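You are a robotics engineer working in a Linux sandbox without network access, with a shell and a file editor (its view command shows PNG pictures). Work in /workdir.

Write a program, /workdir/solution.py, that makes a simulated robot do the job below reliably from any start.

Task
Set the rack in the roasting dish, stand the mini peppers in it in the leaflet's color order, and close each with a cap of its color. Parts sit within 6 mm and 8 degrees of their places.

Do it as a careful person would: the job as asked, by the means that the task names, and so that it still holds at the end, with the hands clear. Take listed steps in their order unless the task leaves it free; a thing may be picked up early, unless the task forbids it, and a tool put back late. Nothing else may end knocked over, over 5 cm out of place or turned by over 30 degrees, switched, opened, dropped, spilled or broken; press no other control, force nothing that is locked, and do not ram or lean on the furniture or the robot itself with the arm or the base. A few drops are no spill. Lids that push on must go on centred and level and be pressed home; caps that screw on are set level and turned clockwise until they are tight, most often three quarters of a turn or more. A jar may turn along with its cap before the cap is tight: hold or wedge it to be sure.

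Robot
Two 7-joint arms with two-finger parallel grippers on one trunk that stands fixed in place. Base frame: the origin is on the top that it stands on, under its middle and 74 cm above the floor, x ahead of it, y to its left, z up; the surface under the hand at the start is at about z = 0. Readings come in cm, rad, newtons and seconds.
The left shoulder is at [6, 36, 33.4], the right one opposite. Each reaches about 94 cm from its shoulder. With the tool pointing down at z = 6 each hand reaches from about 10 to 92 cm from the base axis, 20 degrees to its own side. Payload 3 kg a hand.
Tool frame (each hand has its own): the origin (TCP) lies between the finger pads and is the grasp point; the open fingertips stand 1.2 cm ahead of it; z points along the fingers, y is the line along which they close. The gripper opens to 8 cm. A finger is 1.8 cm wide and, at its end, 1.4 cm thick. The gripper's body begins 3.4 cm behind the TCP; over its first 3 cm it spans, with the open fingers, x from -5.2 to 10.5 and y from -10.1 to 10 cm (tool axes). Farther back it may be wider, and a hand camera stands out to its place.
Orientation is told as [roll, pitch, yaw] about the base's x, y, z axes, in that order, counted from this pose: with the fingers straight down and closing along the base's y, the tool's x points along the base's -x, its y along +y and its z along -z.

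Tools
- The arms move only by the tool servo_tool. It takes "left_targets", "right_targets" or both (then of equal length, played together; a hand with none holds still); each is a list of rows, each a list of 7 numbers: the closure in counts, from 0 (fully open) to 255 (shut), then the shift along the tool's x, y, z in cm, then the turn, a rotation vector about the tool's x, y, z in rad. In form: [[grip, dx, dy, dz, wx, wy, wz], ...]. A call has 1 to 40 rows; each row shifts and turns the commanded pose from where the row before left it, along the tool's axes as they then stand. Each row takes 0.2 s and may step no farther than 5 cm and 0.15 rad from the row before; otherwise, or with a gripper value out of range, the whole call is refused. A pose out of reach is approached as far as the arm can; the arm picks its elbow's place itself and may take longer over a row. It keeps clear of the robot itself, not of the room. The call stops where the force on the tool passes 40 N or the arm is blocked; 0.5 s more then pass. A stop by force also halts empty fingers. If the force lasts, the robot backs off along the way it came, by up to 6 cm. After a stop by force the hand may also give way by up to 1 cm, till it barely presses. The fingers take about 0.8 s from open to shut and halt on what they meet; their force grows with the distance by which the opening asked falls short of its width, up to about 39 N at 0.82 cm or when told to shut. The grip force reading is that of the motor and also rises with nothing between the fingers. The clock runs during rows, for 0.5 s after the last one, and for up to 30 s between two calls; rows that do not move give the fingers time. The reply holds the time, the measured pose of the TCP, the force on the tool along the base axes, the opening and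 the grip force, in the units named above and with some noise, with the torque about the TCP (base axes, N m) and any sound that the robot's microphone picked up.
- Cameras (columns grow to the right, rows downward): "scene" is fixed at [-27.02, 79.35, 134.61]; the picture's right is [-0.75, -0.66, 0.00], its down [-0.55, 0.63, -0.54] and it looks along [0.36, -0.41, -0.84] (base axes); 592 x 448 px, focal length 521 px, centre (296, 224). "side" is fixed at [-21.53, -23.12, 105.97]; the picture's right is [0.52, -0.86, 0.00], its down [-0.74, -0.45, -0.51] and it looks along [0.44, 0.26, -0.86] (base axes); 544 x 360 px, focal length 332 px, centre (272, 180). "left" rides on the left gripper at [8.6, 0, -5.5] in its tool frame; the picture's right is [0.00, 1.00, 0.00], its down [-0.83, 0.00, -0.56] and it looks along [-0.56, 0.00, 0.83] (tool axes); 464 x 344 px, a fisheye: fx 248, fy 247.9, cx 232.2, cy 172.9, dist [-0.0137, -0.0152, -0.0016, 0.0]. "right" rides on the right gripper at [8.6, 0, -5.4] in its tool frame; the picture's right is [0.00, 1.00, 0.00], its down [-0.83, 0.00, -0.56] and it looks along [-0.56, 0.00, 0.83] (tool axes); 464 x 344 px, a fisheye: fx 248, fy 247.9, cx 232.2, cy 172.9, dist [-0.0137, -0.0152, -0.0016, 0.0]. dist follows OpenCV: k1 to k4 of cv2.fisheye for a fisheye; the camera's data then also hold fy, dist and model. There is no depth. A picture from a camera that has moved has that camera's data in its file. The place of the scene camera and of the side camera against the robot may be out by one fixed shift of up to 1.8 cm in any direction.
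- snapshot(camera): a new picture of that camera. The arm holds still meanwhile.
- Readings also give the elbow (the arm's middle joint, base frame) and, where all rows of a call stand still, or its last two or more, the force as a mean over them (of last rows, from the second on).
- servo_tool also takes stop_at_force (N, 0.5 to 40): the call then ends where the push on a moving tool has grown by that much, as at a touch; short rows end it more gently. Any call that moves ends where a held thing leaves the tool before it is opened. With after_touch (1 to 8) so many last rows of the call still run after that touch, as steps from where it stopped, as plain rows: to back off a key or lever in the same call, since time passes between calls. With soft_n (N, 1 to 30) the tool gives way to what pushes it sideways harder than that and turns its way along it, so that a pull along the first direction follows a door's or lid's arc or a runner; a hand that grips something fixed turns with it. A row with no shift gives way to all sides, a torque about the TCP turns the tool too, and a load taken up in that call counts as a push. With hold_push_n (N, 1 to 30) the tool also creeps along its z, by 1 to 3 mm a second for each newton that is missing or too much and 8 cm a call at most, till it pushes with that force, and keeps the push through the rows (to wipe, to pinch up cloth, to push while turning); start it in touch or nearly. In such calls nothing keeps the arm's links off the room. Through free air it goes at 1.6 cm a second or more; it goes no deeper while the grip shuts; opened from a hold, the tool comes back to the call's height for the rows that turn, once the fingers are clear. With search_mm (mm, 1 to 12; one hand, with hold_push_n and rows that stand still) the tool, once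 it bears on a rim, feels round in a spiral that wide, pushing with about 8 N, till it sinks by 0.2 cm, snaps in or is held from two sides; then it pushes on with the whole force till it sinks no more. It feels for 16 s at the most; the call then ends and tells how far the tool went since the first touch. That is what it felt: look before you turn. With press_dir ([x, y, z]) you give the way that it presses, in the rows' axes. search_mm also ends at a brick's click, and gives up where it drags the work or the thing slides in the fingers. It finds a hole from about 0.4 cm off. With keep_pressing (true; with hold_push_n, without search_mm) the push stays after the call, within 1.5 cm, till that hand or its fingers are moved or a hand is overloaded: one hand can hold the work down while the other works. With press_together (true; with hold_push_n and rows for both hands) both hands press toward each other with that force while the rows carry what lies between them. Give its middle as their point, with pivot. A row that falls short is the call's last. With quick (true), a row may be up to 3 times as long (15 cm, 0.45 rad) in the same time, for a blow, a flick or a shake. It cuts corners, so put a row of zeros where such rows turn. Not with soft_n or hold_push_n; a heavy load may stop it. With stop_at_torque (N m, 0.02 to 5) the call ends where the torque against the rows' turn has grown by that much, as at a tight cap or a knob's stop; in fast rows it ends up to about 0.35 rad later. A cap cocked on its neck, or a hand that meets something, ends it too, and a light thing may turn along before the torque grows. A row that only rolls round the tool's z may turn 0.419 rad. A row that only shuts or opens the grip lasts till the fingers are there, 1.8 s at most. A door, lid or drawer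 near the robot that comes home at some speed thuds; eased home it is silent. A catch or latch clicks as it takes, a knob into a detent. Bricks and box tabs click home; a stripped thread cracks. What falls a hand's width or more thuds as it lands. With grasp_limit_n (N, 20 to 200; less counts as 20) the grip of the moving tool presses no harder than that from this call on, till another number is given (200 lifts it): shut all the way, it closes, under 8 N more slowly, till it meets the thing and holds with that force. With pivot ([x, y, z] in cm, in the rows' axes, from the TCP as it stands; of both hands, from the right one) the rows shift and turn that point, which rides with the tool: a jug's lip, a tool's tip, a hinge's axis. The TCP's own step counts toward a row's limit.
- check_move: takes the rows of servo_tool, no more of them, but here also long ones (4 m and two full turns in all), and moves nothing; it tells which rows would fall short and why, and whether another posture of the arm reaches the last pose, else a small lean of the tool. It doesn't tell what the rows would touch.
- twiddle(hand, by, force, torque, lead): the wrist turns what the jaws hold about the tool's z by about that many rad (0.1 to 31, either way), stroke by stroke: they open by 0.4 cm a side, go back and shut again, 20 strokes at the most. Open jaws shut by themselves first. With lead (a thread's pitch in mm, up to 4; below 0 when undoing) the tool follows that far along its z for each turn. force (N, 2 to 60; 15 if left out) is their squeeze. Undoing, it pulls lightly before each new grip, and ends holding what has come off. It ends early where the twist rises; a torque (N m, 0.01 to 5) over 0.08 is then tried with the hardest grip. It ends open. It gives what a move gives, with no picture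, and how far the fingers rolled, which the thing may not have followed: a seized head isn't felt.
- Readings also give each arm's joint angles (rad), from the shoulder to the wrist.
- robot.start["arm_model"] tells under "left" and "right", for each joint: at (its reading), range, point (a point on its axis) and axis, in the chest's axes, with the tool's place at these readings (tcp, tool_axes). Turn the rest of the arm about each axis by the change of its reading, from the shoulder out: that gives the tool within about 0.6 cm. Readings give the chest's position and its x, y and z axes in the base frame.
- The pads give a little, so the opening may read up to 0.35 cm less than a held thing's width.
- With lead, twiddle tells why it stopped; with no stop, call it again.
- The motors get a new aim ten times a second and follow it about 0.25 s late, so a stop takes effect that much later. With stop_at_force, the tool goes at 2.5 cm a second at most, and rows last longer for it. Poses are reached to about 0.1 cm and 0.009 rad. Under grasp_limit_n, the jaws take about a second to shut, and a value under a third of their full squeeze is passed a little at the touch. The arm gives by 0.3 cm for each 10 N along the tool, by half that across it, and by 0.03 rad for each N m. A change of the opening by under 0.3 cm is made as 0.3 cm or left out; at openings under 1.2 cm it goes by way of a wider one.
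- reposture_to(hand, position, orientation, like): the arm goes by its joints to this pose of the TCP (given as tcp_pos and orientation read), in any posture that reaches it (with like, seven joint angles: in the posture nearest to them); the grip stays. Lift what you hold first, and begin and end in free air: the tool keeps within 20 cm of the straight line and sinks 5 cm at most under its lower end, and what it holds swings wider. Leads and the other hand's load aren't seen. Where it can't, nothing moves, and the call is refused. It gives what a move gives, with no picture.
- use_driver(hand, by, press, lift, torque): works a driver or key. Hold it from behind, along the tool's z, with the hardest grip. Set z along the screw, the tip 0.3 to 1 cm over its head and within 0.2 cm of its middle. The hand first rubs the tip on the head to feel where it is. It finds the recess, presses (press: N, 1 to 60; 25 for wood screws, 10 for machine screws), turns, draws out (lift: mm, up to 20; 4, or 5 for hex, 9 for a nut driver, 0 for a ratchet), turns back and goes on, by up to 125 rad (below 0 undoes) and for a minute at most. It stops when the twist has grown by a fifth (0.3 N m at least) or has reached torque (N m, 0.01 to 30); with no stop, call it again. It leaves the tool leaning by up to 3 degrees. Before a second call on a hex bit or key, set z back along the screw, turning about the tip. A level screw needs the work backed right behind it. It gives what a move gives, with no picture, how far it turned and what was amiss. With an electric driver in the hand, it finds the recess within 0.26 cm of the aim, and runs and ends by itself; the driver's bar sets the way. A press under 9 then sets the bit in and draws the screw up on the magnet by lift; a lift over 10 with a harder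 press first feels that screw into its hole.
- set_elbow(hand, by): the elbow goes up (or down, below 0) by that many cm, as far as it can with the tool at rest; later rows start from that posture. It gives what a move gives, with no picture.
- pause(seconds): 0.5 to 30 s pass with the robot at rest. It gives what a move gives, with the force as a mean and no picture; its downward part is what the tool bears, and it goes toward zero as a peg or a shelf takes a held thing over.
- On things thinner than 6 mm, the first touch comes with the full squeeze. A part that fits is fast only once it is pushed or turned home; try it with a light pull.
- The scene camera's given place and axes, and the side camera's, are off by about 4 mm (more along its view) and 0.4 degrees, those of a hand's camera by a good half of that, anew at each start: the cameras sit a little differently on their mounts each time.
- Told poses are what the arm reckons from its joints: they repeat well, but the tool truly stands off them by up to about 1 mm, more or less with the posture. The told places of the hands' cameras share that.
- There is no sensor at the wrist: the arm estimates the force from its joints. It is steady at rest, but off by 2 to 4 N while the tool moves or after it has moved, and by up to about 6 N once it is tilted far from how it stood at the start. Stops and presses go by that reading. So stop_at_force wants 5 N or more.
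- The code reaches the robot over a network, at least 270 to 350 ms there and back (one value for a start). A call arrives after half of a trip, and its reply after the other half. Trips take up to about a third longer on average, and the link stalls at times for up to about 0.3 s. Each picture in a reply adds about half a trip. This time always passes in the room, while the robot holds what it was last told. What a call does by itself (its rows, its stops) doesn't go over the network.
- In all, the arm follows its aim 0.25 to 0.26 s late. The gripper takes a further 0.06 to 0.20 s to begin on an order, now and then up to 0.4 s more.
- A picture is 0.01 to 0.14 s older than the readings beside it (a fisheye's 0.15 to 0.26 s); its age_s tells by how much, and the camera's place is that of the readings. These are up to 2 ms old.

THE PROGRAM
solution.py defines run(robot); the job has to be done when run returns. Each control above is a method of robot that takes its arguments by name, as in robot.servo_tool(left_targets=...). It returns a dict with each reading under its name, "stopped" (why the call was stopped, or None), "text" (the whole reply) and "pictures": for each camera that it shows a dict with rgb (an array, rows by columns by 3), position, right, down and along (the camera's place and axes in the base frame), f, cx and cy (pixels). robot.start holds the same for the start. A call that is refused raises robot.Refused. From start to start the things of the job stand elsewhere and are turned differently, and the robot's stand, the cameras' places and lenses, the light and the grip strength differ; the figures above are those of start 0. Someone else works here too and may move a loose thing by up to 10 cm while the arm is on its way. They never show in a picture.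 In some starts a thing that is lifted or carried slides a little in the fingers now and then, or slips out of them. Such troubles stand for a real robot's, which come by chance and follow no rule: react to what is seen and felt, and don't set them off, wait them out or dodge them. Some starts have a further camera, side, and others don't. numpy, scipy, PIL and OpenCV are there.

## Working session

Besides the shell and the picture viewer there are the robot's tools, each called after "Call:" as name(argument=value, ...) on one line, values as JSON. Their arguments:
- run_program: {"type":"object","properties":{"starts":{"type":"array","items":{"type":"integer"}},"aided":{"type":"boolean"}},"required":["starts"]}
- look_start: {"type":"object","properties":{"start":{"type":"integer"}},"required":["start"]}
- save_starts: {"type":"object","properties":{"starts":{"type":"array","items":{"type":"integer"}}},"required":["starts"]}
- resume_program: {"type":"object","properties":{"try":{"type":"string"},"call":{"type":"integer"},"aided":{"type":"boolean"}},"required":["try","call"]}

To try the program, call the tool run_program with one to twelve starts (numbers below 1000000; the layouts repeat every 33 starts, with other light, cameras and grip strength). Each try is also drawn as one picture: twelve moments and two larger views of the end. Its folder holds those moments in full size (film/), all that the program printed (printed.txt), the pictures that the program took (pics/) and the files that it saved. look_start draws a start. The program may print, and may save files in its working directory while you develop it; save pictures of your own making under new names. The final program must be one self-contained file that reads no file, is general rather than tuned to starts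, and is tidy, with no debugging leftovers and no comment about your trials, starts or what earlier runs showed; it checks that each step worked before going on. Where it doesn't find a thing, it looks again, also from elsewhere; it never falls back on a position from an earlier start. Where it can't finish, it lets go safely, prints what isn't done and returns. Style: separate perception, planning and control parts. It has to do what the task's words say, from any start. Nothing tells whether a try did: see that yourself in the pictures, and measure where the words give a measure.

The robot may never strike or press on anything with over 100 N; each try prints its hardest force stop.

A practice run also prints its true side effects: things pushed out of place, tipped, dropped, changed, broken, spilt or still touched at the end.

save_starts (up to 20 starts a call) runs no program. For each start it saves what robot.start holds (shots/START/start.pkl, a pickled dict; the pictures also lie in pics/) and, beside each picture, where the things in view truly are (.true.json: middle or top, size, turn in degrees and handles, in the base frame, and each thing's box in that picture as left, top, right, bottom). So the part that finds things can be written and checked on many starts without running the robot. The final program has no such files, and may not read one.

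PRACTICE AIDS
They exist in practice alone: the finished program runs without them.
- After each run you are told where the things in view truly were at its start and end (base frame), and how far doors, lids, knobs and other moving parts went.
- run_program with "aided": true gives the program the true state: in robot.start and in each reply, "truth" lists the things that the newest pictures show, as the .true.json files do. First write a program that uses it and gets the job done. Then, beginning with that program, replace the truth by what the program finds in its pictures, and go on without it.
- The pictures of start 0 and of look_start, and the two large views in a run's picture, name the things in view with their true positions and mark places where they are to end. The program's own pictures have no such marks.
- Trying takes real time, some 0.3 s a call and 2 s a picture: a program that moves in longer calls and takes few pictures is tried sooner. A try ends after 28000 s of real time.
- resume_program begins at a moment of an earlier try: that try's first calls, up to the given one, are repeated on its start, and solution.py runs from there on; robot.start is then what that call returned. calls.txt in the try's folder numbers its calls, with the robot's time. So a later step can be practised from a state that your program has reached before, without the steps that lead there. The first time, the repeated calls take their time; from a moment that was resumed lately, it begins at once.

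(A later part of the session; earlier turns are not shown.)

```bash
cd /workdir && cat src/60_transfer.py src/35_eyes.py
```

```text
# ----------------------------------------------------------------------------------------------
# Planning: grips, and where to take a part next
# ----------------------------------------------------------------------------------------------

HOVER, HOVER_PLAY = 9.0, 3.0
LEVELS = (0.0, 1.0, 2.5, 4.5, 6.5, HOVER)
SPINS = pose(rotation=turn(UP, np.radians(np.arange(0, 360, 15))))
SKEWS = pose(rotation=Rotation.from_rotvec([(0.2, 0, 0), (-0.2, 0, 0), (0, 0, 0.25), (0, 0, -0.25)]).as_matrix())
RELEASE_PLAY, EASY_COST = 1.2, 9.0


@dataclass
class Grips:
    """Ways to hold a part across one width: tool poses in the part's frame, and their costs."""
    tools: np.ndarray
    width: float
    costs: np.ndarray


def side_grips(heights, width, contact, lean=0.0, straight_cost=0.0):
    """Grips across the part's axis at every pitch. The pads touch it contact ahead of the TCP;
    lean moves that spot toward the lower corner of pitched pads."""
    pitch, height = grid(np.radians(np.arange(-180, 180, 10)), heights).T
    turned = turn((0, 1, 0), pitch) @ TOOL_DOWN
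    spot = np.stack(np.broadcast_arrays(-lean * np.sin(pitch) * (np.cos(pitch) > 0), 0.0, contact), -1)
    tools = pose(np.outer(height, UP) - (turned @ spot[..., None])[..., 0], turned)
    return Grips(tools, width, 0.5 * np.abs(height - heights[0]) + straight_cost * (np.abs(np.sin(pitch)) < 0.1))


def knob_grips():
    grips = side_grips((4.0,), 2 * KNOB_RADIUS, 0.4)
    return Grips((SPINS[:, None] @ grips.tools).reshape(-1, 4, 4), grips.width, np.tile(grips.costs, len(SPINS)))


def end_grips():
    """Grips of a pepper from its bottom to its mouth, deep and shallow, at twice as many spins."""
    turned = [((0, 0, 1), (side, 0, 0), (0, side, 0)) for side in (1, -1)]
    tools = [pose(rotation=turn(UP, spin)) @ pose((-short, 0, PEPPER_HEIGHT / 2), turned)
             for short, spin in grid((0.2, 0.8), np.radians((0, 7.5)))]
    return Grips(np.concatenate(tools), PEPPER_HEIGHT, np.repeat((1.0, 2.0), 4))


# Pads that lie straight along a pepper's ribs are apt to cling to it.
GRIPS = {RACK: [knob_grips()], PEPPER: [side_grips((3.9, 4.5, 3.2), 4.9, 0.4, straight_cost=1.5), end_grips()],
         CAP: [side_grips((1.05,), 4.6, 0.7, lean=0.9)]}
HIGH_CAP_GRIPS = [side_grips((1.45,), 4.6, 0.7, lean=0.9)]      # they keep off the pepper under a cap


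@dataclass
class Stop:
    """One end of a transfer: the tool's pose, the posture above it and the fingers' opening."""
    hand: str
    tool: np.ndarray
    hover: np.ndarray
    gap: float
    part_pose: np.ndarray
    cost: float
    skew: np.ndarray = field(default_factory=pose)      # of the fingers; the part turns by it as they close


@dataclass
class Transfer:
    part: Part
    pick: Stop
    place: Stop
    width: float
    cost: float


@dataclass
class Move:
    """A transfer and its end: a hole, one of some poses aside, or for the rack the dish."""
    transfer: Transfer
    hole: int = None
    aside: np.ndarray = None

    def goals(self, world, part):
        """The poses at which the part may be left as the world now stands; None if there is none."""
        if part.shape is RACK:
            return spun(RACK, raised(world.dish, DISH_FLOOR))
        if any(part is world.seated(part.shape, hole) for hole in range(len(HOLES))):
            return None
        if self.aside is not None:
            return self.aside
        if part.shape is not world.next_shape() or part.colour != world.order[self.hole]:
            return None
        return spun(part.shape, world.aim(part.shape, self.hole))


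def on_a_pepper(shape, T):
    return shape is CAP and T[2, 3] > DISH_FLOOR + RACK_TOP + 1.0


def spun(shape, T):
    """The poses that are as good as this one for a part of that shape."""
    if shape is RACK:
        return T @ SPINS[::len(SPINS) // 2]
    return (T if tilt_of(T) < 0.01 else axis_pose(T[:3, 3], T[:3, 2])) @ SPINS


def approaches(space, tools, gap, shunned):
    """For each tool pose: the cost of coming down onto it, and the posture to start from."""
    costs, hovers = np.full(len(tools), np.inf), np.zeros((len(tools), 7))
    spheres = hand_balls(gap)
    keep = np.flatnonzero((tools[:, 2, 2] < -0.3) & (np.abs(tools[:, 2, 1]) < 0.35))
    room = np.full(len(keep), np.inf)
    for level in LEVELS:
        here = space.hand_room(raised(tools[keep], level), spheres)
        room = np.minimum(room, here + (0.5 if level == 0 else 0))
        keep, room = keep[here > 0.1], room[here > 0.1]
    index, q, strain = space.stances(tools[keep], rolls=24)
    total = (strain + 0.5 * travel(q, space.q) + 4.0 * np.maximum(1.0 - room[index], 0) ** 2
             + 3.0 * (1 + tools[keep[index], 2, 2]) + 4.0 * np.abs(tools[keep[index], 2, 1])
             + 0.03 * np.maximum(-np.sign(space.arm.shoulder[1]) * tools[keep[index], 1, 3], 0))
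    order = np.lexsort((total, index))
    best = order[np.arange(len(order)) - np.searchsorted(index[order], index[order]) < 3]
    index, q, total = keep[index[best]], q[best], total[best]
    if len(index) == 0:
        return costs, hovers
    above = raised(tools[index], HOVER)
    way_up = space.arm.follow(q, above)
    room = space.arm_room(way_up[:, 1::2]).min(1)
    reached = np.linalg.norm(space.arm.forward(way_up[:, -1])[0][:, :3, 3] - above[:, :3, 3], axis=1) < 0.2
    total += 2.0 * np.maximum(travel(way_up[:, -1], q) - 0.6, 0) + 0.25 * np.maximum(2.0 - room, 0) ** 2
    total += 1.0 * ~space.arm.akin(way_up[:, -1], space.q, HOVER_PLAY)
    for posture in shunned:
        tool = space.arm.forward(posture)[0]
        alike = (np.abs(dot(above[:, :3, 1], tool[:3, 1])) > 0.9) & (dot(above[:, :3, 2], tool[:3, 2]) > 0.9)
        total += 2.5 * (alike & (np.linalg.norm(above[:, :3, 3] - tool[:3, 3], axis=1) < 2.5))
        total += 2.5 * (travel(way_up[:, -1], posture) < 0.4)
    good = np.flatnonzero(reached & (room > 0) & (space.arm.slack(way_up).min(1) > 0.1))
    for k in good[np.argsort(-total[good])]:
        costs[index[k]], hovers[index[k]] = total[k], way_up[k, -1]
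    return costs, hovers


class Planner:
    """Plans transfers in a given world. The arm that isn't used is taken to be at rest."""

    def __init__(self, arms, postures, rests, shunned):
        self.arms, self.postures, self.rests, self.shunned = arms, postures, rests, shunned
        self.known_picks = {}

    def space(self, world, hand):
        return Space(self.arms, hand, {**self.rests, hand: self.postures[hand]}, world_solids(world))

    def stops(self, world, hand, poses, grips, gap):
        """For each grip: the best stop with the part at one of the poses, or None."""
        tools, gap = poses[:, None] @ grips, min(gap, FULL_GAP)
        costs, hovers = approaches(self.space(world, hand), tools.reshape(-1, 4, 4), gap, self.shunned[hand])
        costs, hovers = costs.reshape(tools.shape[:2]), hovers.reshape(*tools.shape[:2], 7)
        return [Stop(hand, tools[i, j], hovers[i, j], gap, poses[i], costs[i, j]) if costs[i, j] < np.inf else None
                for j, i in enumerate(costs.argmin(0))]

    def picks(self, world, hand, part, grips):
        """For each grip: the best stop that takes the part, if need be with the fingers askew."""
        def stops(play, extra_cost, skew):
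            poses = part.pose[None] if part.shape is RACK else spun(part.shape, part.pose)
            return [stop and replace(stop, cost=stop.cost + extra_cost, skew=skew)
                    for stop in self.stops(world, hand, poses, grips.tools @ skew, grips.width + play)]

        key = (hand, part, id(grips))
        if key not in self.known_picks:
            options = [stops(2.4, 0.0, pose()), stops(1.4, 1.0, pose())]
            if part.shape is not RACK and not any(map(any, options)):
                options = [stops(1.9, 4.0, skew) for skew in SKEWS]
            self.known_picks[key] = [cheapest(alike) for alike in zip(*options)]
        return self.known_picks[key]

    def places(self, world, hand, part, grips, width, goals):
        """For each grip: the best stop that leaves the part at one of the goals."""
        world = world.without(part)
        others = [solid for other in world.parts for solid in part_solids(other)]
        lowered = np.stack([placed(raised(goals, level), part_balls(part.shape)) for level in LEVELS])
        free = clearance(others, lowered).min(0) > -0.3
        if not free.any():
            return [None] * len(grips)
        return self.stops(world, hand, goals[free], grips, width + RELEASE_PLAY)

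    def place(self, world, hand, part, grip, width, goals):
        """The best stop for a part that is held; a pepper or a cap may lean a little, as it rights itself."""
        if part.shape is RACK:
            return self.places(world, hand, part, grip[None], width, goals)[0]
        grip = pose(rotation=turn(UP, np.pi / 2 - np.arctan2(grip[1, 1], grip[0, 1]))) @ grip
        middle = part.shape.middle * UP
        for angles in ((0.0,), (-0.06, 0.06), (-0.12, 0.12)):
            leans = pose(middle, turn((0, 1, 0), angles)) @ pose(-middle)
            stop = cheapest(self.places(world, hand, part, leans @ grip, width, goals))
            if stop:
                return stop
        return None

    def transfer(self, world, part, goals, hands=HANDS):
        """The cheapest way to carry the part to one of the goals in one go: (pick, place, width)."""
        best, least = None, np.inf
        ways = HIGH_CAP_GRIPS if on_a_pepper(part.shape, part.pose) else GRIPS[part.shape]
        for hand in hands:
            reach = np.linalg.norm(np.vstack([part.centre, goals[0, :3, 3]]) - self.arms[hand].shoulder, axis=1)
            for grips in ways if reach.max() < 94 else ():
                picks = self.picks(world, hand, part, grips)
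                usable = [j for j, pick in enumerate(picks) if pick]
                places = self.places(world, hand, part, grips.tools[usable], grips.width, goals) if usable else ()
                for j, place in zip(usable, places):
                    cost = picks[j].cost + grips.costs[j] + place.cost if place else np.inf
                    if cost < least:
                        best, least = Transfer(part, picks[j], place, grips.width, cost), cost
        return best

    def way(self, world, part, goals, stages, limit):
        """The first transfer on a way to the goals with so many stops between, and its goals."""
        if stages == 0:
            transfer = self.transfer(world, part, goals)
            return (transfer, goals) if transfer and transfer.cost < limit else None
        for between in set_down_poses(world, part, self.arms, goals[0, :3, 3], upright=stages == 1):
            transfer = self.transfer(world, part, between)
            if transfer and transfer.cost < limit:
                moved = replace(part, pose=come_to_rest(part, transfer.place.part_pose))
                later = replace(world, parts=world.without(part).parts + [moved])
                if self.way(later, moved, goals, stages - 1, limit):
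                    return transfer, between
        return None

    def next_move(self, world):
        """The handiest move that brings the job on; failing that, one that gets a part out of the way."""
        shape = world.next_shape()
        if shape is RACK:
            in_the_way = [part for part in world.parts
                          if world.in_dish(part) or within(world.rack, RACK_HALF, part.centre)]
            transfer = self.transfer(world, world.rack_part(), spun(RACK, raised(world.dish, DISH_FLOOR)))
            return self.move_aside(world, in_the_way) or (transfer and Move(transfer))
        holes = sorted(world.open_holes(shape), key=lambda hole: min(
            np.linalg.norm(world.seat(PEPPER, hole)[:2, 3] - arm.shoulder[:2]) for arm in self.arms.values()))
        pairs = [(part, hole) for hole in holes for part in world.loose(shape) if part.colour == world.order[hole]]
        for stages, limit in ((0, EASY_COST), (1, EASY_COST), (0, 2 * EASY_COST), (1, 2 * EASY_COST),
                              (2, 2 * EASY_COST), (0, np.inf), (1, np.inf), (2, np.inf)):
            for part, hole in pairs:
                way = self.way(world, part, spun(shape, world.seat(shape, hole)), stages, limit)
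                if way:
                    return Move(way[0], aside=way[1]) if stages else Move(way[0], hole=hole)
        return self.move_aside(world, sorted(world.loose(shape), key=world.in_dish, reverse=True))

    def move_aside(self, world, parts):
        for part in parts:
            for upright in (True, False):
                for goals in set_down_poses(world, part, self.arms, part.centre, upright):
                    transfer = self.transfer(world, part, goals)
                    if transfer:
                        return Move(transfer, aside=goals)
        return None


def cheapest(stops):
    return min(filter(None, stops), key=lambda stop: stop.cost, default=None)


def come_to_rest(part, T):
    """Where a part that is let go at a pose ends: a slightly tilted one rights itself."""
    if tilt_of(T) > 1.2:
        return T
    return pose((*T[:2, 3], body_points(replace(part, pose=T))[:, 2].min()))


def free_spots(world, part, arms, toward, count=5):
    """Level, roomy spots (x, y, height) on or beside the boards, handy for a part bound for a point."""
    spots = grid(np.arange(16, 62, 2), np.arange(-56, 84, 2), [0])
    near, level = np.zeros(len(spots), bool), np.ones(len(spots), bool)
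    for half, board in world.boards:
        inside = within(board, np.array(half) - 3.0, spots)
        near |= within(board, np.array(half) + (4.0, 14.0), spots)
        level &= inside | ~within(board, np.array(half) + 4.5, spots)
        spots[inside, 2] = BOARD_TOP
    spots = spots[near & level]
    obstacles = world_solids(replace(world.without(part), boards=[]))[1:]
    room = clearance(obstacles, balls(spots + 2.5 * UP, 2.6)[:, None], limit=10.0)
    radius = np.array([np.linalg.norm(spots[:, :2] - arm.shoulder[:2], axis=1) for arm in arms.values()])
    cost = (0.03 * (np.linalg.norm(spots - part.centre, axis=1) + np.linalg.norm(spots - toward, axis=1))
            - 0.4 * room + 0.15 * np.maximum(34 - radius.min(0), 0))
    spots, chosen = spots[room > 2.5][np.argsort(cost[room > 2.5])], []
    while len(spots) and len(chosen) < count:
        chosen.append(spots[0])
        spots = spots[np.linalg.norm(spots - spots[0], axis=1) > 9.0]
    return chosen


def resting_at(part, spot, tilt, headings):
    """Poses of a part that just touches a spot with its axis so far tilted toward the headings."""
    T = pose(rotation=turn((0, 1, 0), tilt))
    lowest, centre = body_points(replace(part, pose=T))[:, 2].min(), replace(part, pose=T).centre
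    T[:3, 3] = -centre[0], 0, -lowest
    return pose(spot) @ headings @ T


def set_down_poses(world, part, arms, toward, upright):
    """Sets of poses, best first, at which a part could be put down to take it anew."""
    spots = free_spots(world, part, arms, toward)
    if upright:
        for tilt in (0.0, 0.25) if part.shape is PEPPER else (0.0, 0.45, 0.9):
            for spot in spots:
                yield np.concatenate([resting_at(part, spot, way * tilt, SPINS) for way in {1, -1 if tilt else 1}])
    elif part.shape is PEPPER:
        for spot in spots[:3]:
            for heading in SPINS[::4]:
                yield spun(PEPPER, resting_at(part, spot, PEPPER.rests[1], heading))


# ----------------------------------------------------------------------------------------------
# Perception: keeping the world up to date
# ----------------------------------------------------------------------------------------------

FAIR_SUPPORT, GOOD_SUPPORT = 0.4, 0.5
STAYS_PUT = springs((0.2, 0.2, 1e-3), (1e-4, 1e-4, 0.015))
ANYHOW = springs((5.0, 5.0, 2.0), (0.15, 0.15, 0.3))


def table_spots(yaws):
    return grid(np.arange(10, 72, 2), np.arange(-64, 92, 2), np.radians(yaws))


def find_furnishings(world, views):
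    """Look for whichever of rack, dish, boards, leaflet and walls is still unknown."""
    def find(outline, spots, taken=()):
        T, share = locate(outline, views, spots, [T for T in taken if T is not None])
        return T if share > FAIR_SUPPORT else None

    any_way = table_spots(np.arange(-180, 0, 7.5))
    if world.rack is None:
        world.rack = find(RACK_EDGES, any_way)
    if world.dish is None:
        world.dish = find(DISH_EDGES, any_way, [world.rack])
    for half, outline in zip(BOARD_HALVES, BOARD_EDGES):
        if half not in dict(world.boards):
            board = find(outline, any_way, [world.rack, world.dish, *dict(world.boards).values()])
            world.boards += [] if board is None else [(half, board)]
    corner = find(WALL_EDGES, grid(np.arange(56, 100, 2), np.arange(-90, -40, 2), [0]))
    if corner is not None:
        world.corner = corner[:2, 3]
    if world.leaflet is None:
        spots = table_spots(np.arange(-45, 46, 7.5))
        world.leaflet = find(SHEET_EDGES, spots[(spots[:, 0] > 26) & (spots[:, 0] < world.corner[0] - 10)])


def sighting(outline, view, T, enough):
    """The pose as a new picture sharpens it, and whether the picture confirms it (None: can't tell)."""
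    distance = np.linalg.norm(T[:3, 3] - view.eye)
    if distance > 48.0 or tally(outline, [view], T)[1] < 25:
        return T, None
    sharper = refine_outline(outline, [view], T, STAYS_PUT, (0.6, 0.4, 0.3))
    hits, in_sight = tally(outline, [view], sharper, clarity=0.5)
    if hits < enough * in_sight:
        return T, False if distance < 40.0 else None
    return sharper if distance < 40.0 else T, True


def update_furnishings(world, view):
    """Sharpen dish and rack by a picture, or doubt them. Gives whether it shows the dish unmoved."""
    mark(view, view.crowded, world, world.parts)
    seated, verdicts = world.rack_seated(), {}
    if world.rack is not None:
        rack, verdicts["rack"] = sighting(RACK_EDGES_IN_DISH if seated else RACK_EDGES_ANYWHERE, view, world.rack, 0.8)
        if seated:
            world.dish = rack @ np.linalg.inv(world.rack) @ world.dish
        world.rack = rack
    world.dish, verdicts["dish"] = sighting(DISH_EDGES, view, world.dish, 0.55)
    if seated and verdicts["rack"]:
        return True
    world.doubts |= {name for name, verdict in verdicts.items() if verdict is False}
    return bool(verdicts["dish"])


def spots_round(T):
    shifts = np.arange(-12, 13, 1.5)
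    return grid(shifts, shifts, np.radians(np.arange(-30, 31, 6))) + (*T[:2, 3], yaw_of(T))


def shift_between(T, other):
    """About how far the ends of a long thing lie apart at two poses."""
    return np.linalg.norm(difference(T, other) * (1, 1, 1, 15, 15, 15))


def find_dish_again(world, view):
    """Find the dish near its last place; what is in it has gone along. Gives whether it had stayed."""
    view.crowded[:] = 0
    stayed = refine_outline(DISH_EDGES, [view], world.dish, STAYS_PUT, (0.6, 0.4, 0.3))
    dish, share = locate(DISH_EDGES, [view], spots_round(world.dish))
    if share < support(DISH_EDGES, [view], stayed) + 0.1:
        dish, share = stayed, support(DISH_EDGES, [view], stayed)
    if share < GOOD_SUPPORT:
        return False
    moved, move = shift_between(dish, world.dish) > 0.6, dish @ np.linalg.inv(world.dish)
    if moved:
        world.rack = move @ world.rack if world.rack_seated() else world.rack
        for part in filter(world.in_dish, world.parts):
            part.pose, part.views = move @ part.pose, []
    world.dish = dish
    return not moved


def find_rack_again(world, view):
    """Find the rack near its last place, be it on something. Gives whether it had stayed."""
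    if any(map(world.in_a_hole, world.parts)):
        return find_dish_again(world, view)
    x, y, yaw = *world.rack[:2, 3], yaw_of(world.rack)
    starts = [world.rack, locate(RACK_EDGES, [view], spots_round(world.rack))[0], raised(world.dish, DISH_FLOOR)]
    starts += [flat_pose(x + dx, y + dy, yaw, z) for dx, dy, z in grid((-2, 0, 2), (-2, 0, 2), (0.5, 3.0))]
    fits = [refine_outline(RACK_EDGES_ANYWHERE, [view], T, ANYHOW, (1.5, 1.5, 1.0, 0.7, 0.5, 0.3))
            for T in starts if T is not None]
    rack = max(fits, key=partial(support, RACK_EDGES_ANYWHERE, [view]))
    if support(RACK_EDGES_ANYWHERE, [view], rack) < GOOD_SUPPORT:
        return False
    if tilt_of(rack) < 0.03 and rack[2, 3] < 0.9:
        level = DISH_FLOOR * within(world.dish, (2.0, 2.0), rack[:3, 3])
        rack = refine_outline(RACK_EDGES_ANYWHERE, [view], flat_pose(*rack[:2, 3], yaw_of(rack), level))
    moved, world.rack = shift_between(rack, world.rack) > 0.8, rack
    return not moved


def find_in_hand(world, view, part):
    """A carried part as the picture of the hand that holds it shows it; it may have slid or swung."""
    if part.shape is RACK:
        stiffness = springs((0.4, 0.4, 0.4), (0.05, 0.05, 0.1))

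        def fit(start):
            T = refine_outline(RACK_EDGES_ANYWHERE, [view], start, stiffness, (1.0, 0.7, 0.5, 0.3, 0.2, 0.2))
            return replace(part, pose=T, score=support(RACK_EDGES_ANYWHERE, [view], T))

        return best_after_slides(fit, view.tool, part.pose, (0, 0.6), (0, -0.12, 0.12), enough=0.8)

    stiffness = springs((0.3, 0.1, 0.3), (0.1, 0.25, 0.1), view.tool[:3, :3])
    spin = np.r_[0, 0, 0, part.pose[:3, 2]]
    stiffness -= 0.98 * np.outer(stiffness @ spin, stiffness @ spin) / (spin @ stiffness @ spin)
    backdrop = Backdrop(replace(world, rack=None), view, part, world.parts)

    def fit(start):
        reaches = (0.8, 0.6, 0.4, 0.3, 0.2, 0.2)
        return fit_part(replace(part, pose=start), [backdrop], reaches, lambda _: start, stiffness)

    drops = (0, 0.7, 1.4, 2.1) if part.shape is PEPPER else (0, 0.5)
    seen = best_after_slides(fit, view.tool, part.pose, drops, (0, -0.3, 0.3), enough=0.9)
    seen.add_tint(backdrop.tint(seen) * (seen.score > FAIR_MATCH))
    return seen


def best_after_slides(fit, tool, T, drops, swings, enough):
    """The fit from a held pose or, if clearly better, from where a slide in the fingers would leave it."""
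    best = None
    for swing, drop in grid(swings, drops):
        seen = fit(raised(tool @ pose(rotation=turn((0, 1, 0), swing)) @ np.linalg.inv(tool) @ T, -drop))
        if best is None or seen.score > best.score + 0.05:
            best = seen
        if best.score > enough:
            break
    return best


def clings(world, view, part):
    """Whether a part that was let go is still where the hand held it, on one finger or the other."""
    backdrop = Backdrop(replace(world, rack=None), view, part, [])
    return part.shape is not RACK and any(
        backdrop.match(replace(part, pose=pose(side * view.tool[:3, 1]) @ part.pose)) > 0.6 for side in (-0.6, 0, 0.6))


def mark_carried(view, part):
    """Rule the carried part out of a picture, so that it isn't taken for something on the table."""
    points = grid(*[(-half - 0.3, half + 0.3) for half in RACK_HALF], (0, RACK_TOP))
    if part.shape is RACK:
        points = apply(part.pose, np.linspace(points[:, None], points[None], 9).reshape(-1, 3))
    else:
        points = part.centre + 1.15 * (body_points(part) - part.centre)
    if view.faces(part.centre):
        view.fill(view.carried, points, 1)
```

```bash
cd /workdir && ls runs | tail -12; cat dev/tr.sh; cat dev/rp.py; cat runs/019_start27/printed.txt | head -30; dev/tr.sh 019_start27 290 330 220
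```

```text
018_start20
018_start21
018_start22
018_start23
019_start24
019_start25
019_start26
019_start27
019_start29
019_start30
019_start31
019_start32
#!/bin/bash
# tr.sh RUN from to [width]
awk -F'[# ]' -v a=$2 -v b=$3 '/^#/{on=($2>=a && $2<=b)} on' /workdir/runs/$1/trace.txt | sed -E 's/ dish\[[^]]*\]//; s/ rack\[[^]]*\]//; s/ t[0-9]+ c[0-9]+ +/ /; s/, /,/g; s/take_in -> //' | cut -c1-${4:-190}
"""helpers to replay planning on a logged world"""
import sys,time;sys.path.insert(0,'/workdir/dev')
from ov import *
np.set_printoptions(precision=2,suppress=True,linewidth=200)
def setup(run,i=None):
    D=getlog(run);i=len(D['log'])-1 if i is None else i
    W=mkworld(worldat(D,i));st=D['log'][i][2]['state']
    for p in W.parts: p.proven=p.score>0.8
    arms={h:S.Arm(D['start'],h) for h in S.HANDS};q={h:np.array(st[h+'_joint angles']) for h in S.HANDS}
    q0={h:np.array(D['start'][h+'_joint angles']) for h in S.HANDS}
    rests={h:S.Space(arms,h,q0,S.world_solids(W)).rest(W.corner) for h in S.HANDS}
    return W,S.Planner(arms,q,rests,{h:[] for h in S.HANDS})
def near(W,x,y): return min(W.parts,key=lambda p:np.linalg.norm(p.centre[:2]-(x,y)))
def picks(W,P,p):
    print(p,p.centre,p.pose[:3,2])
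    for h in S.HANDS:
        for g in S.GRIPS[p.shape]:
            ps=[x for x in P.picks(W,h,p,g) if x];b=S.cheapest(ps)
            print('  ',h,g.width,len(ps),b and (round(b.cost,1),b.tool[:3,2],b.tool[:3,1],b.gap))
#63 Trying again: the orange pepper slipped out of the fingers.
#286 Trying again: the green cap is not where it was.
#343 Trying again: the green cap slipped out of the fingers.
#381 Trying again: no cap can be brought to its place.
#381 Trying again: no pepper can be brought to its place.
#382 Not in place: green pepper 2, green cap 2.
cpu 90 pics 92 t 767.2
#290 pic66 9P 8C
#290 take green cap c[44.05,64.39,2.12] tilt1 s1.00 v3 | left tcp[44.1,64.4,2.7] z[-0.01,-0.02,-1.0] cost0.4 | left tcp[35.8,15.5,7.0] z[0.0,0.0,-1.0] cost1.8
#291 servo left [43.99,64.38,8.6] gap 7.04 F [0.5,-0.6,1.3]   
#292 servo left [44.03,64.49,2.63] gap 7.04 F [-0.5,0.0,0.5] {'stop_at_force': 8.0}  
#293 servo left [44.05,64.46,2.62] gap 4.56 F [-0.9,0.5,-0.4] {'grasp_limit_n': 20}  
#294 servo left [44.03,64.45,11.61] gap 4.56 F [0.5,-0.2,-1.6]   
#294 plan_place -> left tcp[35.8,15.5,7.0] z[0.0,0.0,-1.0] cost1.9
#295 repos left [35.72,15.4,16.02] gap 4.56 F [1.1,0.1,-0.8]   
#296 pic67 9P 7C LOAD green cap c[35.7,15.46,15.49] tilt2 s0.77 v1 intool[0.01,0.03,1.73]
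#296 plan_place -> left tcp[35.8,15.4,7.0] z[-0.02,0.02,-1.0] cost0.6
#297 servo left [35.82,15.42,14.31] gap 4.56 F [0.8,1.1,-0.7]   
#298 servo left [35.8,15.41,7.28] gap 4.56 F [-0.8,0.5,0.1] {'stop_at_force': 8.0}  
#298 release green cap c[35.77,15.48,6.75] tilt0 s0.77 v1
#299 servo left [35.79,15.42,7.27] gap 5.75 F [-0.8,0.6,0.0]   
#300 servo left [35.76,15.43,16.36] gap 5.75 F [-0.2,1.2,-1.3]   
#301 pic68 9P 8C
#301 next_move -> red cap hole 4 cost 4.2
#302 repos left [56.55,39.21,26.01] gap 5.75 F [0.7,1.0,-0.6]   
#303 repos left [57.47,54.49,11.18] gap 5.75 F [-0.8,-0.7,0.3]   
#304 servo left [57.41,54.57,11.17] gap 7.04 F [0.2,0.3,-0.4]   
#305 pic69 9P 8C
#305 take red cap c[57.04,54.58,1.68] tilt29 s0.99 v3 | left tcp[57.4,54.6,2.2] z[0.01,-0.0,-1.0] cost0.2 | left tcp[27.8,6.8,7.2] z[-0.49,0.09,-0.87] cost2.5
#306 servo left [57.46,54.6,8.26] gap 7.04 F [-0.1,-1.3,0.6]   
#307 servo left [57.35,54.56,2.17] gap 7.04 F [0.5,0.2,0.7] {'stop_at_force': 8.0}  
#308 servo left [57.35,54.57,2.15] gap 4.49 F [0.7,0.3,1.2] {'grasp_limit_n': 20}  
#309 servo left [57.32,54.57,11.18] gap 4.49 F [1.0,-0.4,-0.9]   
#309 plan_place -> left tcp[27.8,6.8,7.1] z[-0.49,0.09,-0.87] cost2.6
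#310 repos left [46.43,34.45,27.0] gap 4.49 F [-0.2,0.0,-0.5]   
#311 repos left [40.21,17.68,21.26] gap 4.49 F [1.5,0.6,0.0]   
#312 repos left [27.8,6.74,16.06] gap 4.49 F [1.0,1.1,1.2]  dq[-0.1,-0.0,0.2,-0.0,-0.0,-0.0,0.0] 
#313 pic70 9P 7C LOAD red cap c[27.74,6.73,15.38] tilt3 s0.85 v1 intool[0.93,-0.0,1.63]
#313 plan_place -> left tcp[27.9,6.7,7.2] z[-0.49,0.22,-0.84] cost1.2
#314 servo left [27.92,6.73,14.46] gap 4.49 F [0.1,1.1,1.5]   
#315 servo left [27.88,6.77,7.5] gap 4.49 F [-0.8,0.1,0.4] {'stop_at_force': 8.0}  
#315 release red cap c[27.78,6.78,6.82] tilt0 s0.85 v1
#316 servo left [27.9,6.8,7.49] gap 5.71 F [-0.7,-0.1,1.0]   
#317 servo left [27.92,6.74,16.45] gap 5.71 F [0.0,0.9,-0.7]   
#318 pic71 9P 8C
#318 next_move -> orange cap hole 0 cost 3.5
#319 repos left [45.97,41.57,14.24] gap 5.71 F [1.2,-0.5,-1.1]   
#320 repos left [51.9,62.59,11.66] gap 5.71 F [0.6,-0.3,0.1]   
#321 servo left [51.9,62.59,11.65] gap 7.0 F [0.7,0.2,0.7]   
#322 pic72 9P 8C
#322 take orange cap c[51.92,62.55,2.11] tilt1 s0.97 v3 | left tcp[51.9,62.6,2.7] z[0.01,-0.01,-1.0] cost0.4 | left tcp[36.4,7.4,7.0] z[0.0,0.0,-1.0] cost1.9
#323 servo left [51.9,62.55,8.64] gap 7.0 F [0.0,1.5,0.6]   
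#324 servo left [51.99,62.52,2.65] gap 7.0 F [0.1,0.3,1.1] {'stop_at_force': 8.0}  
#325 servo left [51.98,62.53,2.66] gap 4.45 F [0.0,0.3,1.3] {'grasp_limit_n': 20}  
#326 servo left [52.02,62.51,11.64] gap 4.42 F [0.0,0.7,0.1]   
#326 plan_place -> left tcp[36.4,7.4,7.1] z[0.0,0.0,-1.0] cost2.1
#327 repos left [47.22,41.15,14.91] gap 4.42 F [0.2,-0.4,0.5]   
#328 repos left [36.41,7.41,16.05] gap 4.42 F [0.4,0.6,0.2]   
#329 pic73 9P 7C LOAD orange cap c[36.4,7.41,15.49] tilt0 s0.98 v1 intool[-0.01,-0.01,1.76]
#329 plan_place -> left tcp[36.5,7.3,7.1] z[0.0,-0.0,-1.0] cost0.6
#330 servo left [36.52,7.33,14.35] gap 4.42 F [0.8,0.6,0.4]   
```

```bash
cd /workdir && dev/tr.sh 019_start27 330 382 200; cat dev/ov.py | head -80
```

```text
#330 servo left [36.52,7.33,14.35] gap 4.42 F [0.8,0.6,0.4]   
#331 servo left [36.57,7.35,7.34] gap 4.42 F [-0.7,-0.1,1.3] {'stop_at_force': 8.0}  
#331 release orange cap c[36.55,7.36,6.78] tilt1 s0.98 v1
#332 servo left [36.57,7.34,7.35] gap 5.61 F [-0.6,-0.2,1.4]   
#333 servo left [36.52,7.33,16.39] gap 5.61 F [-0.6,1.6,-1.3]   
#334 pic74 9P 8C
#334 next_move -> green cap hole 1 cost 3.1
#335 repos left [36.9,10.91,16.28] gap 5.61 F [0.2,-0.3,-0.3]   
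#336 repos left [36.93,14.69,16.2] gap 5.61 F [-0.3,0.7,0.5]   
#337 servo left [36.93,14.69,16.19] gap 7.0 F [-0.3,0.7,0.5]   
#338 pic75 9P 8C
#338 take green cap c[35.92,15.2,6.55] tilt24 s1.00 v3 | left tcp[36.1,14.9,7.4] z[-0.16,0.37,-0.92] cost0.9 | left tcp[35.7,15.4,7.4] z[0.0,0.0,-1.0] cost1.3
#339 servo left [36.02,14.86,13.44] gap 7.0 F [0.5,1.2,1.2]   
#340 servo left [36.12,14.8,7.48] gap 7.0 F [0.7,1.4,1.2] {'stop_at_force': 8.0}  
#341 servo left [36.22,14.69,7.67] gap 4.18 F [1.2,-0.2,6.5] {'grasp_limit_n': 20}  
#342 servo left [36.12,14.79,11.0] gap 2.38 F [0.9,-0.1,-0.2]   STOP stopped in row 3 (left hand): the held thing left the tool; the commanded pose is now the measured one
#343 servo left [36.11,14.79,10.98] gap 7.99 F [-0.4,-0.1,0.2]   
#343 PRINT Trying again: the green cap slipped out of the fingers.
#343 search 
#344 repos left [36.98,14.29,25.8] gap 7.99 F [1.3,0.9,0.5]   
#345 pic76 9P 7C
#346 repos left [39.09,17.0,25.78] gap 7.99 F [0.6,0.3,-0.1]   
#347 pic77 9P 7C
#348 repos left [32.31,17.97,25.73] gap 7.99 F [0.1,0.3,0.0]   
#349 pic78 9P 7C
#350 repos left [21.06,19.01,25.77] gap 7.99 F [1.0,0.2,0.5]   
#351 clear_up {'dish'}pic79 9P 7C
#352 repos left [31.4,19.04,25.79] gap 7.99 F [-0.5,0.6,0.3]   
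#353 pic80 9P 7C
#354 repos left [41.15,35.04,25.75] gap 7.99 F [1.1,-0.3,0.6]   
#355 pic81 9P 7C
#356 repos left [41.94,61.03,43.42] gap 7.99 F [1.3,-1.2,-1.3]   
#357 repos right [36.66,-19.63,34.51] gap 5.98 F [0.4,-1.1,0.6]   
#358 repos right [23.13,-9.03,25.78] gap 5.98 F [0.9,-1.1,0.4]   
#359 pic82 9P 8C
#360 repos right [50.19,-10.22,34.19] gap 5.98 F [1.0,-2.1,1.7]   
#361 pic83 9P 8C
#362 repos right [37.1,-28.98,25.77] gap 5.98 F [1.0,-1.3,-0.1]   
#363 pic84 9P 8C
#364 repos right [41.97,-40.64,43.4] gap 5.98 F [0.4,-1.4,-0.9]   
#365 repos left [50.27,59.34,25.32] gap 7.99 F [0.1,1.1,0.3]   
#366 pic85 9P 8C
#367 repos left [25.07,59.0,25.84] gap 7.99 F [1.7,0.9,0.0]   
#368 pic86 9P 8C
#369 repos left [39.18,61.0,25.82] gap 7.99 F [0.5,1.5,-0.4]   
#370 pic87 9P 8C
#371 repos left [41.96,61.05,43.43] gap 7.99 F [0.4,-0.7,-0.4]   
#372 repos right [48.34,-34.66,25.38] gap 5.98 F [1.0,-1.5,0.2]   
#373 pic88 9P 8C
#374 repos right [24.16,-40.15,34.2] gap 5.98 F [1.2,-1.5,0.9]   
#375 pic89 9P 8C
#376 repos right [42.05,-40.63,43.43] gap 5.98 F [-0.2,-1.1,0.5]   
#377 repos left [47.18,75.04,25.82] gap 7.99 F [0.9,0.7,0.8]   
#378 pic90 9P 8C
#379 repos left [51.16,41.94,25.61] gap 7.99 F [1.1,0.6,-1.7]   
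#380 repos left [35.1,15.21,23.03] gap 7.99 F [0.7,1.0,-0.6]   
#381 pic91 9P 8C
#381 PRINT Trying again: no cap can be brought to its place.
#381 PRINT Trying again: no pepper can be brought to its place.
#381 stand_back 
   yellow pepper c[11.74,99.87,2.51] tilt85 s0.79 v1 UNPROVEN
   orange pepper c[26.0,30.87,3.29] tilt0 s0.81 v3
   green pepper c[26.56,22.75,3.3] tilt0 s0.92 v3
   red pepper c[34.7,31.47,3.3] tilt0 s0.95 v3
   yellow pepper c[27.11,14.74,3.3] tilt0 s0.98 v3
   yellow pepper c[35.15,23.41,3.3] tilt0 s0.95 v3
   red pepper c[27.77,6.72,3.3] tilt0 s0.94 v3
   orange pepper c[36.39,7.22,3.3] tilt0 s0.93 v3
   orange cap c[25.89,30.76,6.42] tilt1 s0.99 v3
   green cap c[26.66,22.82,6.65] tilt4 s1.00 v3
   red cap c[34.72,31.45,6.45] tilt3 s0.99 v3
   yellow cap c[27.22,14.78,6.64] tilt2 s0.99 v3
   yellow cap c[35.22,23.44,6.47] tilt3 s0.98 v3
   red cap c[27.71,6.78,6.51] tilt2 s0.98 v3
   orange cap c[36.44,7.32,6.58] tilt2 s0.99 v3
   green pepper c[35.6,15.3,2.75] tilt83 s0.89 v2
   green cap c[34.25,15.16,5.24] tilt98 s0.88 v1 UNPROVEN
#382 repos left [41.95,61.04,43.42] gap 7.99 F [0.5,0.6,-0.5]   
#382 PRINT Not in place: green pepper 2,green cap 2.
"""ov.py RUN cols scale idx... : pictures with the believed world drawn in"""
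import sys,pickle,numpy as np,cv2
sys.path.insert(0,'/workdir/dev')
import data; from data import S,dots,bright; from mont import mont
SH={'pepper':S.PEPPER,'cap':S.CAP,'rack':S.RACK}
_c={}
def getlog(run):
    if run not in _c: _c[run]=pickle.load(open(f'/workdir/runs/{run}/log.pkl','rb'))
    return _c[run]
def mkworld(d):
    W=S.World(corner=d['corner'],leaflet=d['leaflet'],order=d['order'],dish=d['dish'],rack=d['rack'],boards=list(d['boards']))
    W.parts=[S.Part(SH[s],c,T,[],sc) for s,c,T,sc,n in d['parts']]
    return W
def worldat(D,i):
    ks=[k for k in D['worlds'] if k<=i]; return D['worlds'][max(ks) if ks else min(D['worlds'])]
def mkview(D,i):
    t,h,r=D['log'][i];st=r['state'];d=worldat(D,i)
    v=S.View(r['pictures'][h],h,data.tool_of(st,h),st[h+'_finger_gap'],d['mounts'][h]);v.bgr=data.bgr(r['pictures'][h]);v.tag=t;v.state=st
    return v
COL={'red':(255,0,255),'orange':(0,200,255),'yellow':(255,255,255),'green':(255,255,0)}
def draw(W,v,load=None,sc=2):
    im=cv2.resize(bright(v.bgr),None,fx=sc,fy=sc,interpolation=cv2.INTER_CUBIC)
    if W.dish is not None: dots(im,v.project(S.DISH_EDGES.at(W.dish)[0]),(255,0,0),sc)
    if W.rack is not None: dots(im,v.project(S.RACK_EDGES.at(W.rack)[0]),(0,255,0),sc)
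    for p in W.parts+([load] if load else []):
        if p.shape is S.RACK: dots(im,v.project(S.RACK_EDGES.at(p.pose)[0]),(0,255,0),sc);continue
        if S.dot(S.unit(p.centre-v.eye),v.frame[:3,2])<0.3: continue
        for pts,l in S.pieces(W,p,v.eye): dots(im,v.project(S.contour(v,pts,24)[0]),COL[p.colour],sc,0.8)
        u=v.project(p.centre)*sc;cv2.putText(im,'%s%.2f'%(p.shape.name[0],p.score),(int(u[0])-18,int(u[1])),0,0.42,(255,255,255),1,cv2.LINE_AA)
    return im
def show(run,idx,cols,scale,out='/workdir/view/a.png'):
    D=getlog(run);ims=[]
    for i in idx:
        d=worldat(D,i);W=mkworld(d);l=d['load']
        ims.append(draw(W,mkview(D,i),l and S.Part(SH[l[0]],l[1],l[2],[],l[3])))
    mont(ims,cols,out,scale/2,[f'{i} {D["log"][i][0]} {D["log"][i][1]}' for i in idx])
if __name__=='__main__': show(sys.argv[1],[int(a) for a in sys.argv[4:]],int(sys.argv[2]),float(sys.argv[3]))
```

```bash
cd /workdir && cat runs/019_start32/printed.txt; grep -E "next_move|take |release" runs/019_start32/trace.txt | cut -c1-170 | sed -E 's/ t[0-9]+ c[0-9]+ +/ /; s/, /,/g' | head -120
```

```text
#90 Trying again: the steel rack could not be set down there.
#471 Trying again: the red pepper could not be set down there.
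#590 Trying again: the fingers closed to 0.7 cm on the red cap.
#631 The job is done.
cpu 104 pics 157 t 1237.7
#36 next_move -> steel rack hole None cost 3.1
#39 take steel rack c[29.39,62.24,2.4] tilt0 s0.00 v0 UNPROVEN | left tcp[29.5,62.2,4.4] z[-0.17,0.05,-0.98] cost0.4 | left tcp[30.9,16.0,4.8] z[-0.17,0.
#97 release steel rack c[29.3,62.21,2.72] tilt1 s0.84 v0 UNPROVEN
#100 next_move -> steel rack hole None cost 3.2
#102 take steel rack c[29.39,62.16,2.4] tilt0 s0.00 v0 UNPROVEN | left tcp[29.4,62.1,4.4] z[-0.03,0.17,-0.98] cost0.5 | left tcp[30.9,16.2,4.8] z[-0.06,
#157 release steel rack c[29.37,62.18,2.61] tilt4 s0.84 v0 UNPROVEN
#160 next_move -> steel rack hole None cost 3.6
#163 take steel rack c[29.33,62.09,2.4] tilt0 s0.00 v0 UNPROVEN | left tcp[29.4,62.1,4.4] z[-0.13,-0.12,-0.98] cost0.3 | left tcp[31.0,16.1,4.8] z[-0.11,
#201 release steel rack c[30.7,18.55,2.88] tilt0 s0.81 v0 UNPROVEN
#204 next_move -> orange pepper hole 0 cost 6.1
#209 take orange pepper c[21.88,-24.07,3.65] tilt2 s0.94 v3 | left tcp[22.2,-24.0,4.9] z[-0.66,-0.04,-0.75] cost1.9 | left tcp[25.2,30.0,4.6] z[-0.64,-0
#217 release orange pepper c[24.98,29.89,3.22] tilt0 s0.95 v1
#220 next_move -> green pepper hole 1 cost 4.7
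#224 take green pepper c[32.55,-41.6,3.01] tilt1 s0.90 v3 | right tcp[32.7,-41.6,4.4] z[-0.33,-0.02,-0.95] cost0.5 | right tcp[25.9,21.9,4.7] z[-0.31,0.
#233 release green pepper c[25.88,22.07,3.29] tilt0 s0.96 v1
#236 next_move -> red pepper hole 4 cost 4.4
#239 take red pepper c[34.8,-29.53,4.03] tilt1 s0.97 v3 | right tcp[34.9,-29.6,5.4] z[-0.19,0.0,-0.98] cost0.4 | right tcp[33.6,30.9,4.7] z[-0.16,0.07,
#248 release red pepper c[33.64,30.93,3.38] tilt0 s0.93 v1
#251 next_move -> yellow pepper hole 2 cost 6.3
#255 take yellow pepper c[23.4,-38.35,3.9] tilt0 s0.98 v3 | right tcp[23.6,-38.4,5.2] z[-0.63,0.09,-0.77] cost1.2 | right tcp[26.9,13.9,4.6] z[-0.23,0.6
#265 release yellow pepper c[26.79,14.03,3.29] tilt0 s0.98 v1
#268 next_move -> yellow pepper hole 5 cost 4.1
#274 take yellow pepper c[32.07,-7.59,4.12] tilt2 s0.99 v3 | left tcp[32.0,-7.7,5.5] z[0.17,0.12,-0.98] cost0.5 | left tcp[34.6,22.9,4.7] z[-0.06,0.16,
#282 release yellow pepper c[34.61,22.98,3.49] tilt0 s0.97 v1
#285 next_move -> green pepper hole 6 cost 3.2
#288 take green pepper c[20.54,-8.51,3.97] tilt1 s0.99 v3 | left tcp[20.5,-8.6,5.4] z[0.08,0.18,-0.98] cost0.5 | left tcp[35.3,15.0,4.7] z[-0.06,0.16,-
#296 release green pepper c[35.4,14.96,3.42] tilt0 s0.97 v1
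#299 next_move -> red pepper hole 3 cost 4.6
#302 take red pepper c[13.43,-23.12,2.89] tilt1 s0.96 v3 | left tcp[13.5,-23.0,4.3] z[-0.17,-0.31,-0.94] cost1.1 | left tcp[27.7,6.1,4.7] z[-0.31,0.14,
#311 release red pepper c[27.54,6.07,3.31] tilt0 s0.98 v1
#314 next_move -> orange pepper hole 7 cost 3.6
#317 take orange pepper c[30.05,-18.77,3.98] tilt1 s0.98 v3 | left tcp[30.1,-18.8,5.4] z[-0.17,0.03,-0.98] cost0.8 | left tcp[36.2,7.0,4.7] z[-0.16,0.07
#325 release orange pepper c[36.25,7.06,3.44] tilt0 s0.91 v1
#328 next_move -> orange cap hole 0 cost 6.9
#332 take orange cap c[52.89,61.99,2.17] tilt1 s0.98 v3 | left tcp[52.9,62.0,2.9] z[-0.23,-0.45,-0.86] cost1.8 | left tcp[25.0,29.9,7.2] z[-0.46,0.2,-0
#344 release orange cap c[25.09,29.9,6.82] tilt0 s0.95 v1
#347 next_move -> green cap hole 1 cost 5.0
#350 take green cap c[44.7,73.88,2.08] tilt2 s0.99 v3 | left tcp[44.7,73.9,2.8] z[0.02,-0.51,-0.86] cost0.7 | left tcp[25.7,22.0,7.2] z[-0.46,0.2,-0.87
#366 release green cap c[25.78,21.84,6.75] tilt0 s0.86 v1
#369 next_move -> red cap hole 4 cost 4.8
#373 take red cap c[44.96,62.09,2.13] tilt2 s0.97 v3 | left tcp[44.9,62.1,2.7] z[-0.35,-0.16,-0.92] cost0.7 | left tcp[33.5,30.9,7.1] z[-0.31,0.14,-0.9
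#381 release red cap c[33.36,30.83,6.72] tilt0 s0.96 v1
#384 next_move -> yellow cap hole 2 cost 4.4
#388 take yellow cap c[52.98,69.73,2.21] tilt3 s0.96 v3 | left tcp[52.9,69.7,2.8] z[-0.14,-0.07,-0.99] cost0.7 | left tcp[26.7,14.0,7.1] z[-0.14,0.11,-
#397 release yellow cap c[26.89,13.95,6.81] tilt0 s0.92 v1
#454 next_move -> red pepper hole None cost 7.3
#461 take red pepper c[33.47,30.58,4.65] tilt174 s0.85 v3 | left tcp[33.5,30.9,4.6] z[-0.03,-0.71,-0.7] cost4.8 | left tcp[30.0,60.0,2.8] z[0.71,-0.0,-
#475 release red pepper c[33.58,30.81,4.51] tilt155 s0.89 v1
#478 next_move -> red pepper hole None cost 7.4
#485 take red pepper c[33.67,30.85,5.17] tilt174 s0.87 v3 | left tcp[33.8,31.0,5.2] z[-0.52,-0.26,-0.81] cost1.4 | left tcp[45.9,70.0,3.7] z[0.91,-0.0,
#495 release red pepper c[46.04,69.97,3.46] tilt89 s0.81 v1
#498 next_move -> red pepper hole 4 cost 5.7
#505 take red pepper c[48.98,69.07,3.47] tilt86 s0.94 v3 | left tcp[47.7,69.1,3.9] z[0.59,-0.03,-0.81] cost1.4 | left tcp[33.5,31.3,4.6] z[-0.12,-0.76,
#514 release red pepper c[33.44,30.98,3.28] tilt0 s0.97 v1
#517 next_move -> red cap hole 4 cost 4.9
#520 take red cap c[52.8,54.21,2.16] tilt1 s0.99 v3 | left tcp[52.8,54.2,2.8] z[0.17,-0.28,-0.94] cost0.7 | left tcp[33.3,30.8,7.1] z[-0.34,0.05,-0.94
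#529 release red cap c[33.45,30.73,6.82] tilt0 s0.89 v1
#532 next_move -> yellow cap hole 5 cost 3.2
#535 take yellow cap c[44.77,46.55,2.27] tilt3 s0.98 v3 | left tcp[44.8,46.5,2.9] z[-0.19,-0.35,-0.92] cost0.5 | left tcp[34.3,22.8,7.1] z[-0.31,0.14,
#543 release yellow cap c[34.46,22.81,6.83] tilt0 s0.90 v1
#546 next_move -> green cap hole 6 cost 3.1
#549 take green cap c[44.87,54.27,2.17] tilt0 s0.97 v3 | left tcp[44.9,54.3,2.7] z[-0.01,0.0,-1.0] cost0.3 | left tcp[35.2,14.9,7.1] z[0.0,0.0,-1.0] c
#557 release green cap c[35.34,14.98,6.78] tilt0 s0.94 v1
#560 next_move -> orange cap hole 7 cost 9.0
#565 take orange cap c[58.06,46.05,1.67] tilt26 s0.98 v3 | left tcp[58.2,46.2,2.6] z[0.6,-0.45,-0.66] cost3.0 | left tcp[36.1,6.6,7.4] z[-0.1,0.93,-0.
#576 release orange cap c[36.03,6.99,6.78] tilt0 s0.96 v1
#579 next_move -> red cap hole None cost 7.6
#584 take red cap c[43.8,69.91,3.13] tilt127 s0.96 v2 | left tcp[42.5,69.9,3.0] z[0.61,0.0,-0.79] cost1.4 | left tcp[43.9,62.1,4.0] z[0.78,-0.45,-0.43
#590 next_move -> red cap hole None cost 6.8
#592 take red cap c[44.51,69.58,3.04] tilt128 s0.98 v2 | left tcp[44.4,69.8,3.8] z[0.29,-0.25,-0.92] cost4.0 | left tcp[44.0,62.7,3.5] z[-0.0,-0.85,-
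#601 release red cap c[44.03,62.05,3.24] tilt52 s0.92 v1
#604 next_move -> red cap hole 3 cost 4.3
#609 take red cap c[44.11,63.25,2.14] tilt3 s0.98 v3 | left tcp[44.1,63.2,2.7] z[-0.02,0.04,-1.0] cost0.4 | left tcp[27.5,6.0,7.1] z[0.0,0.0,-1.0] co
#622 release red cap c[27.62,6.0,6.87] tilt0 s0.93 v1
```

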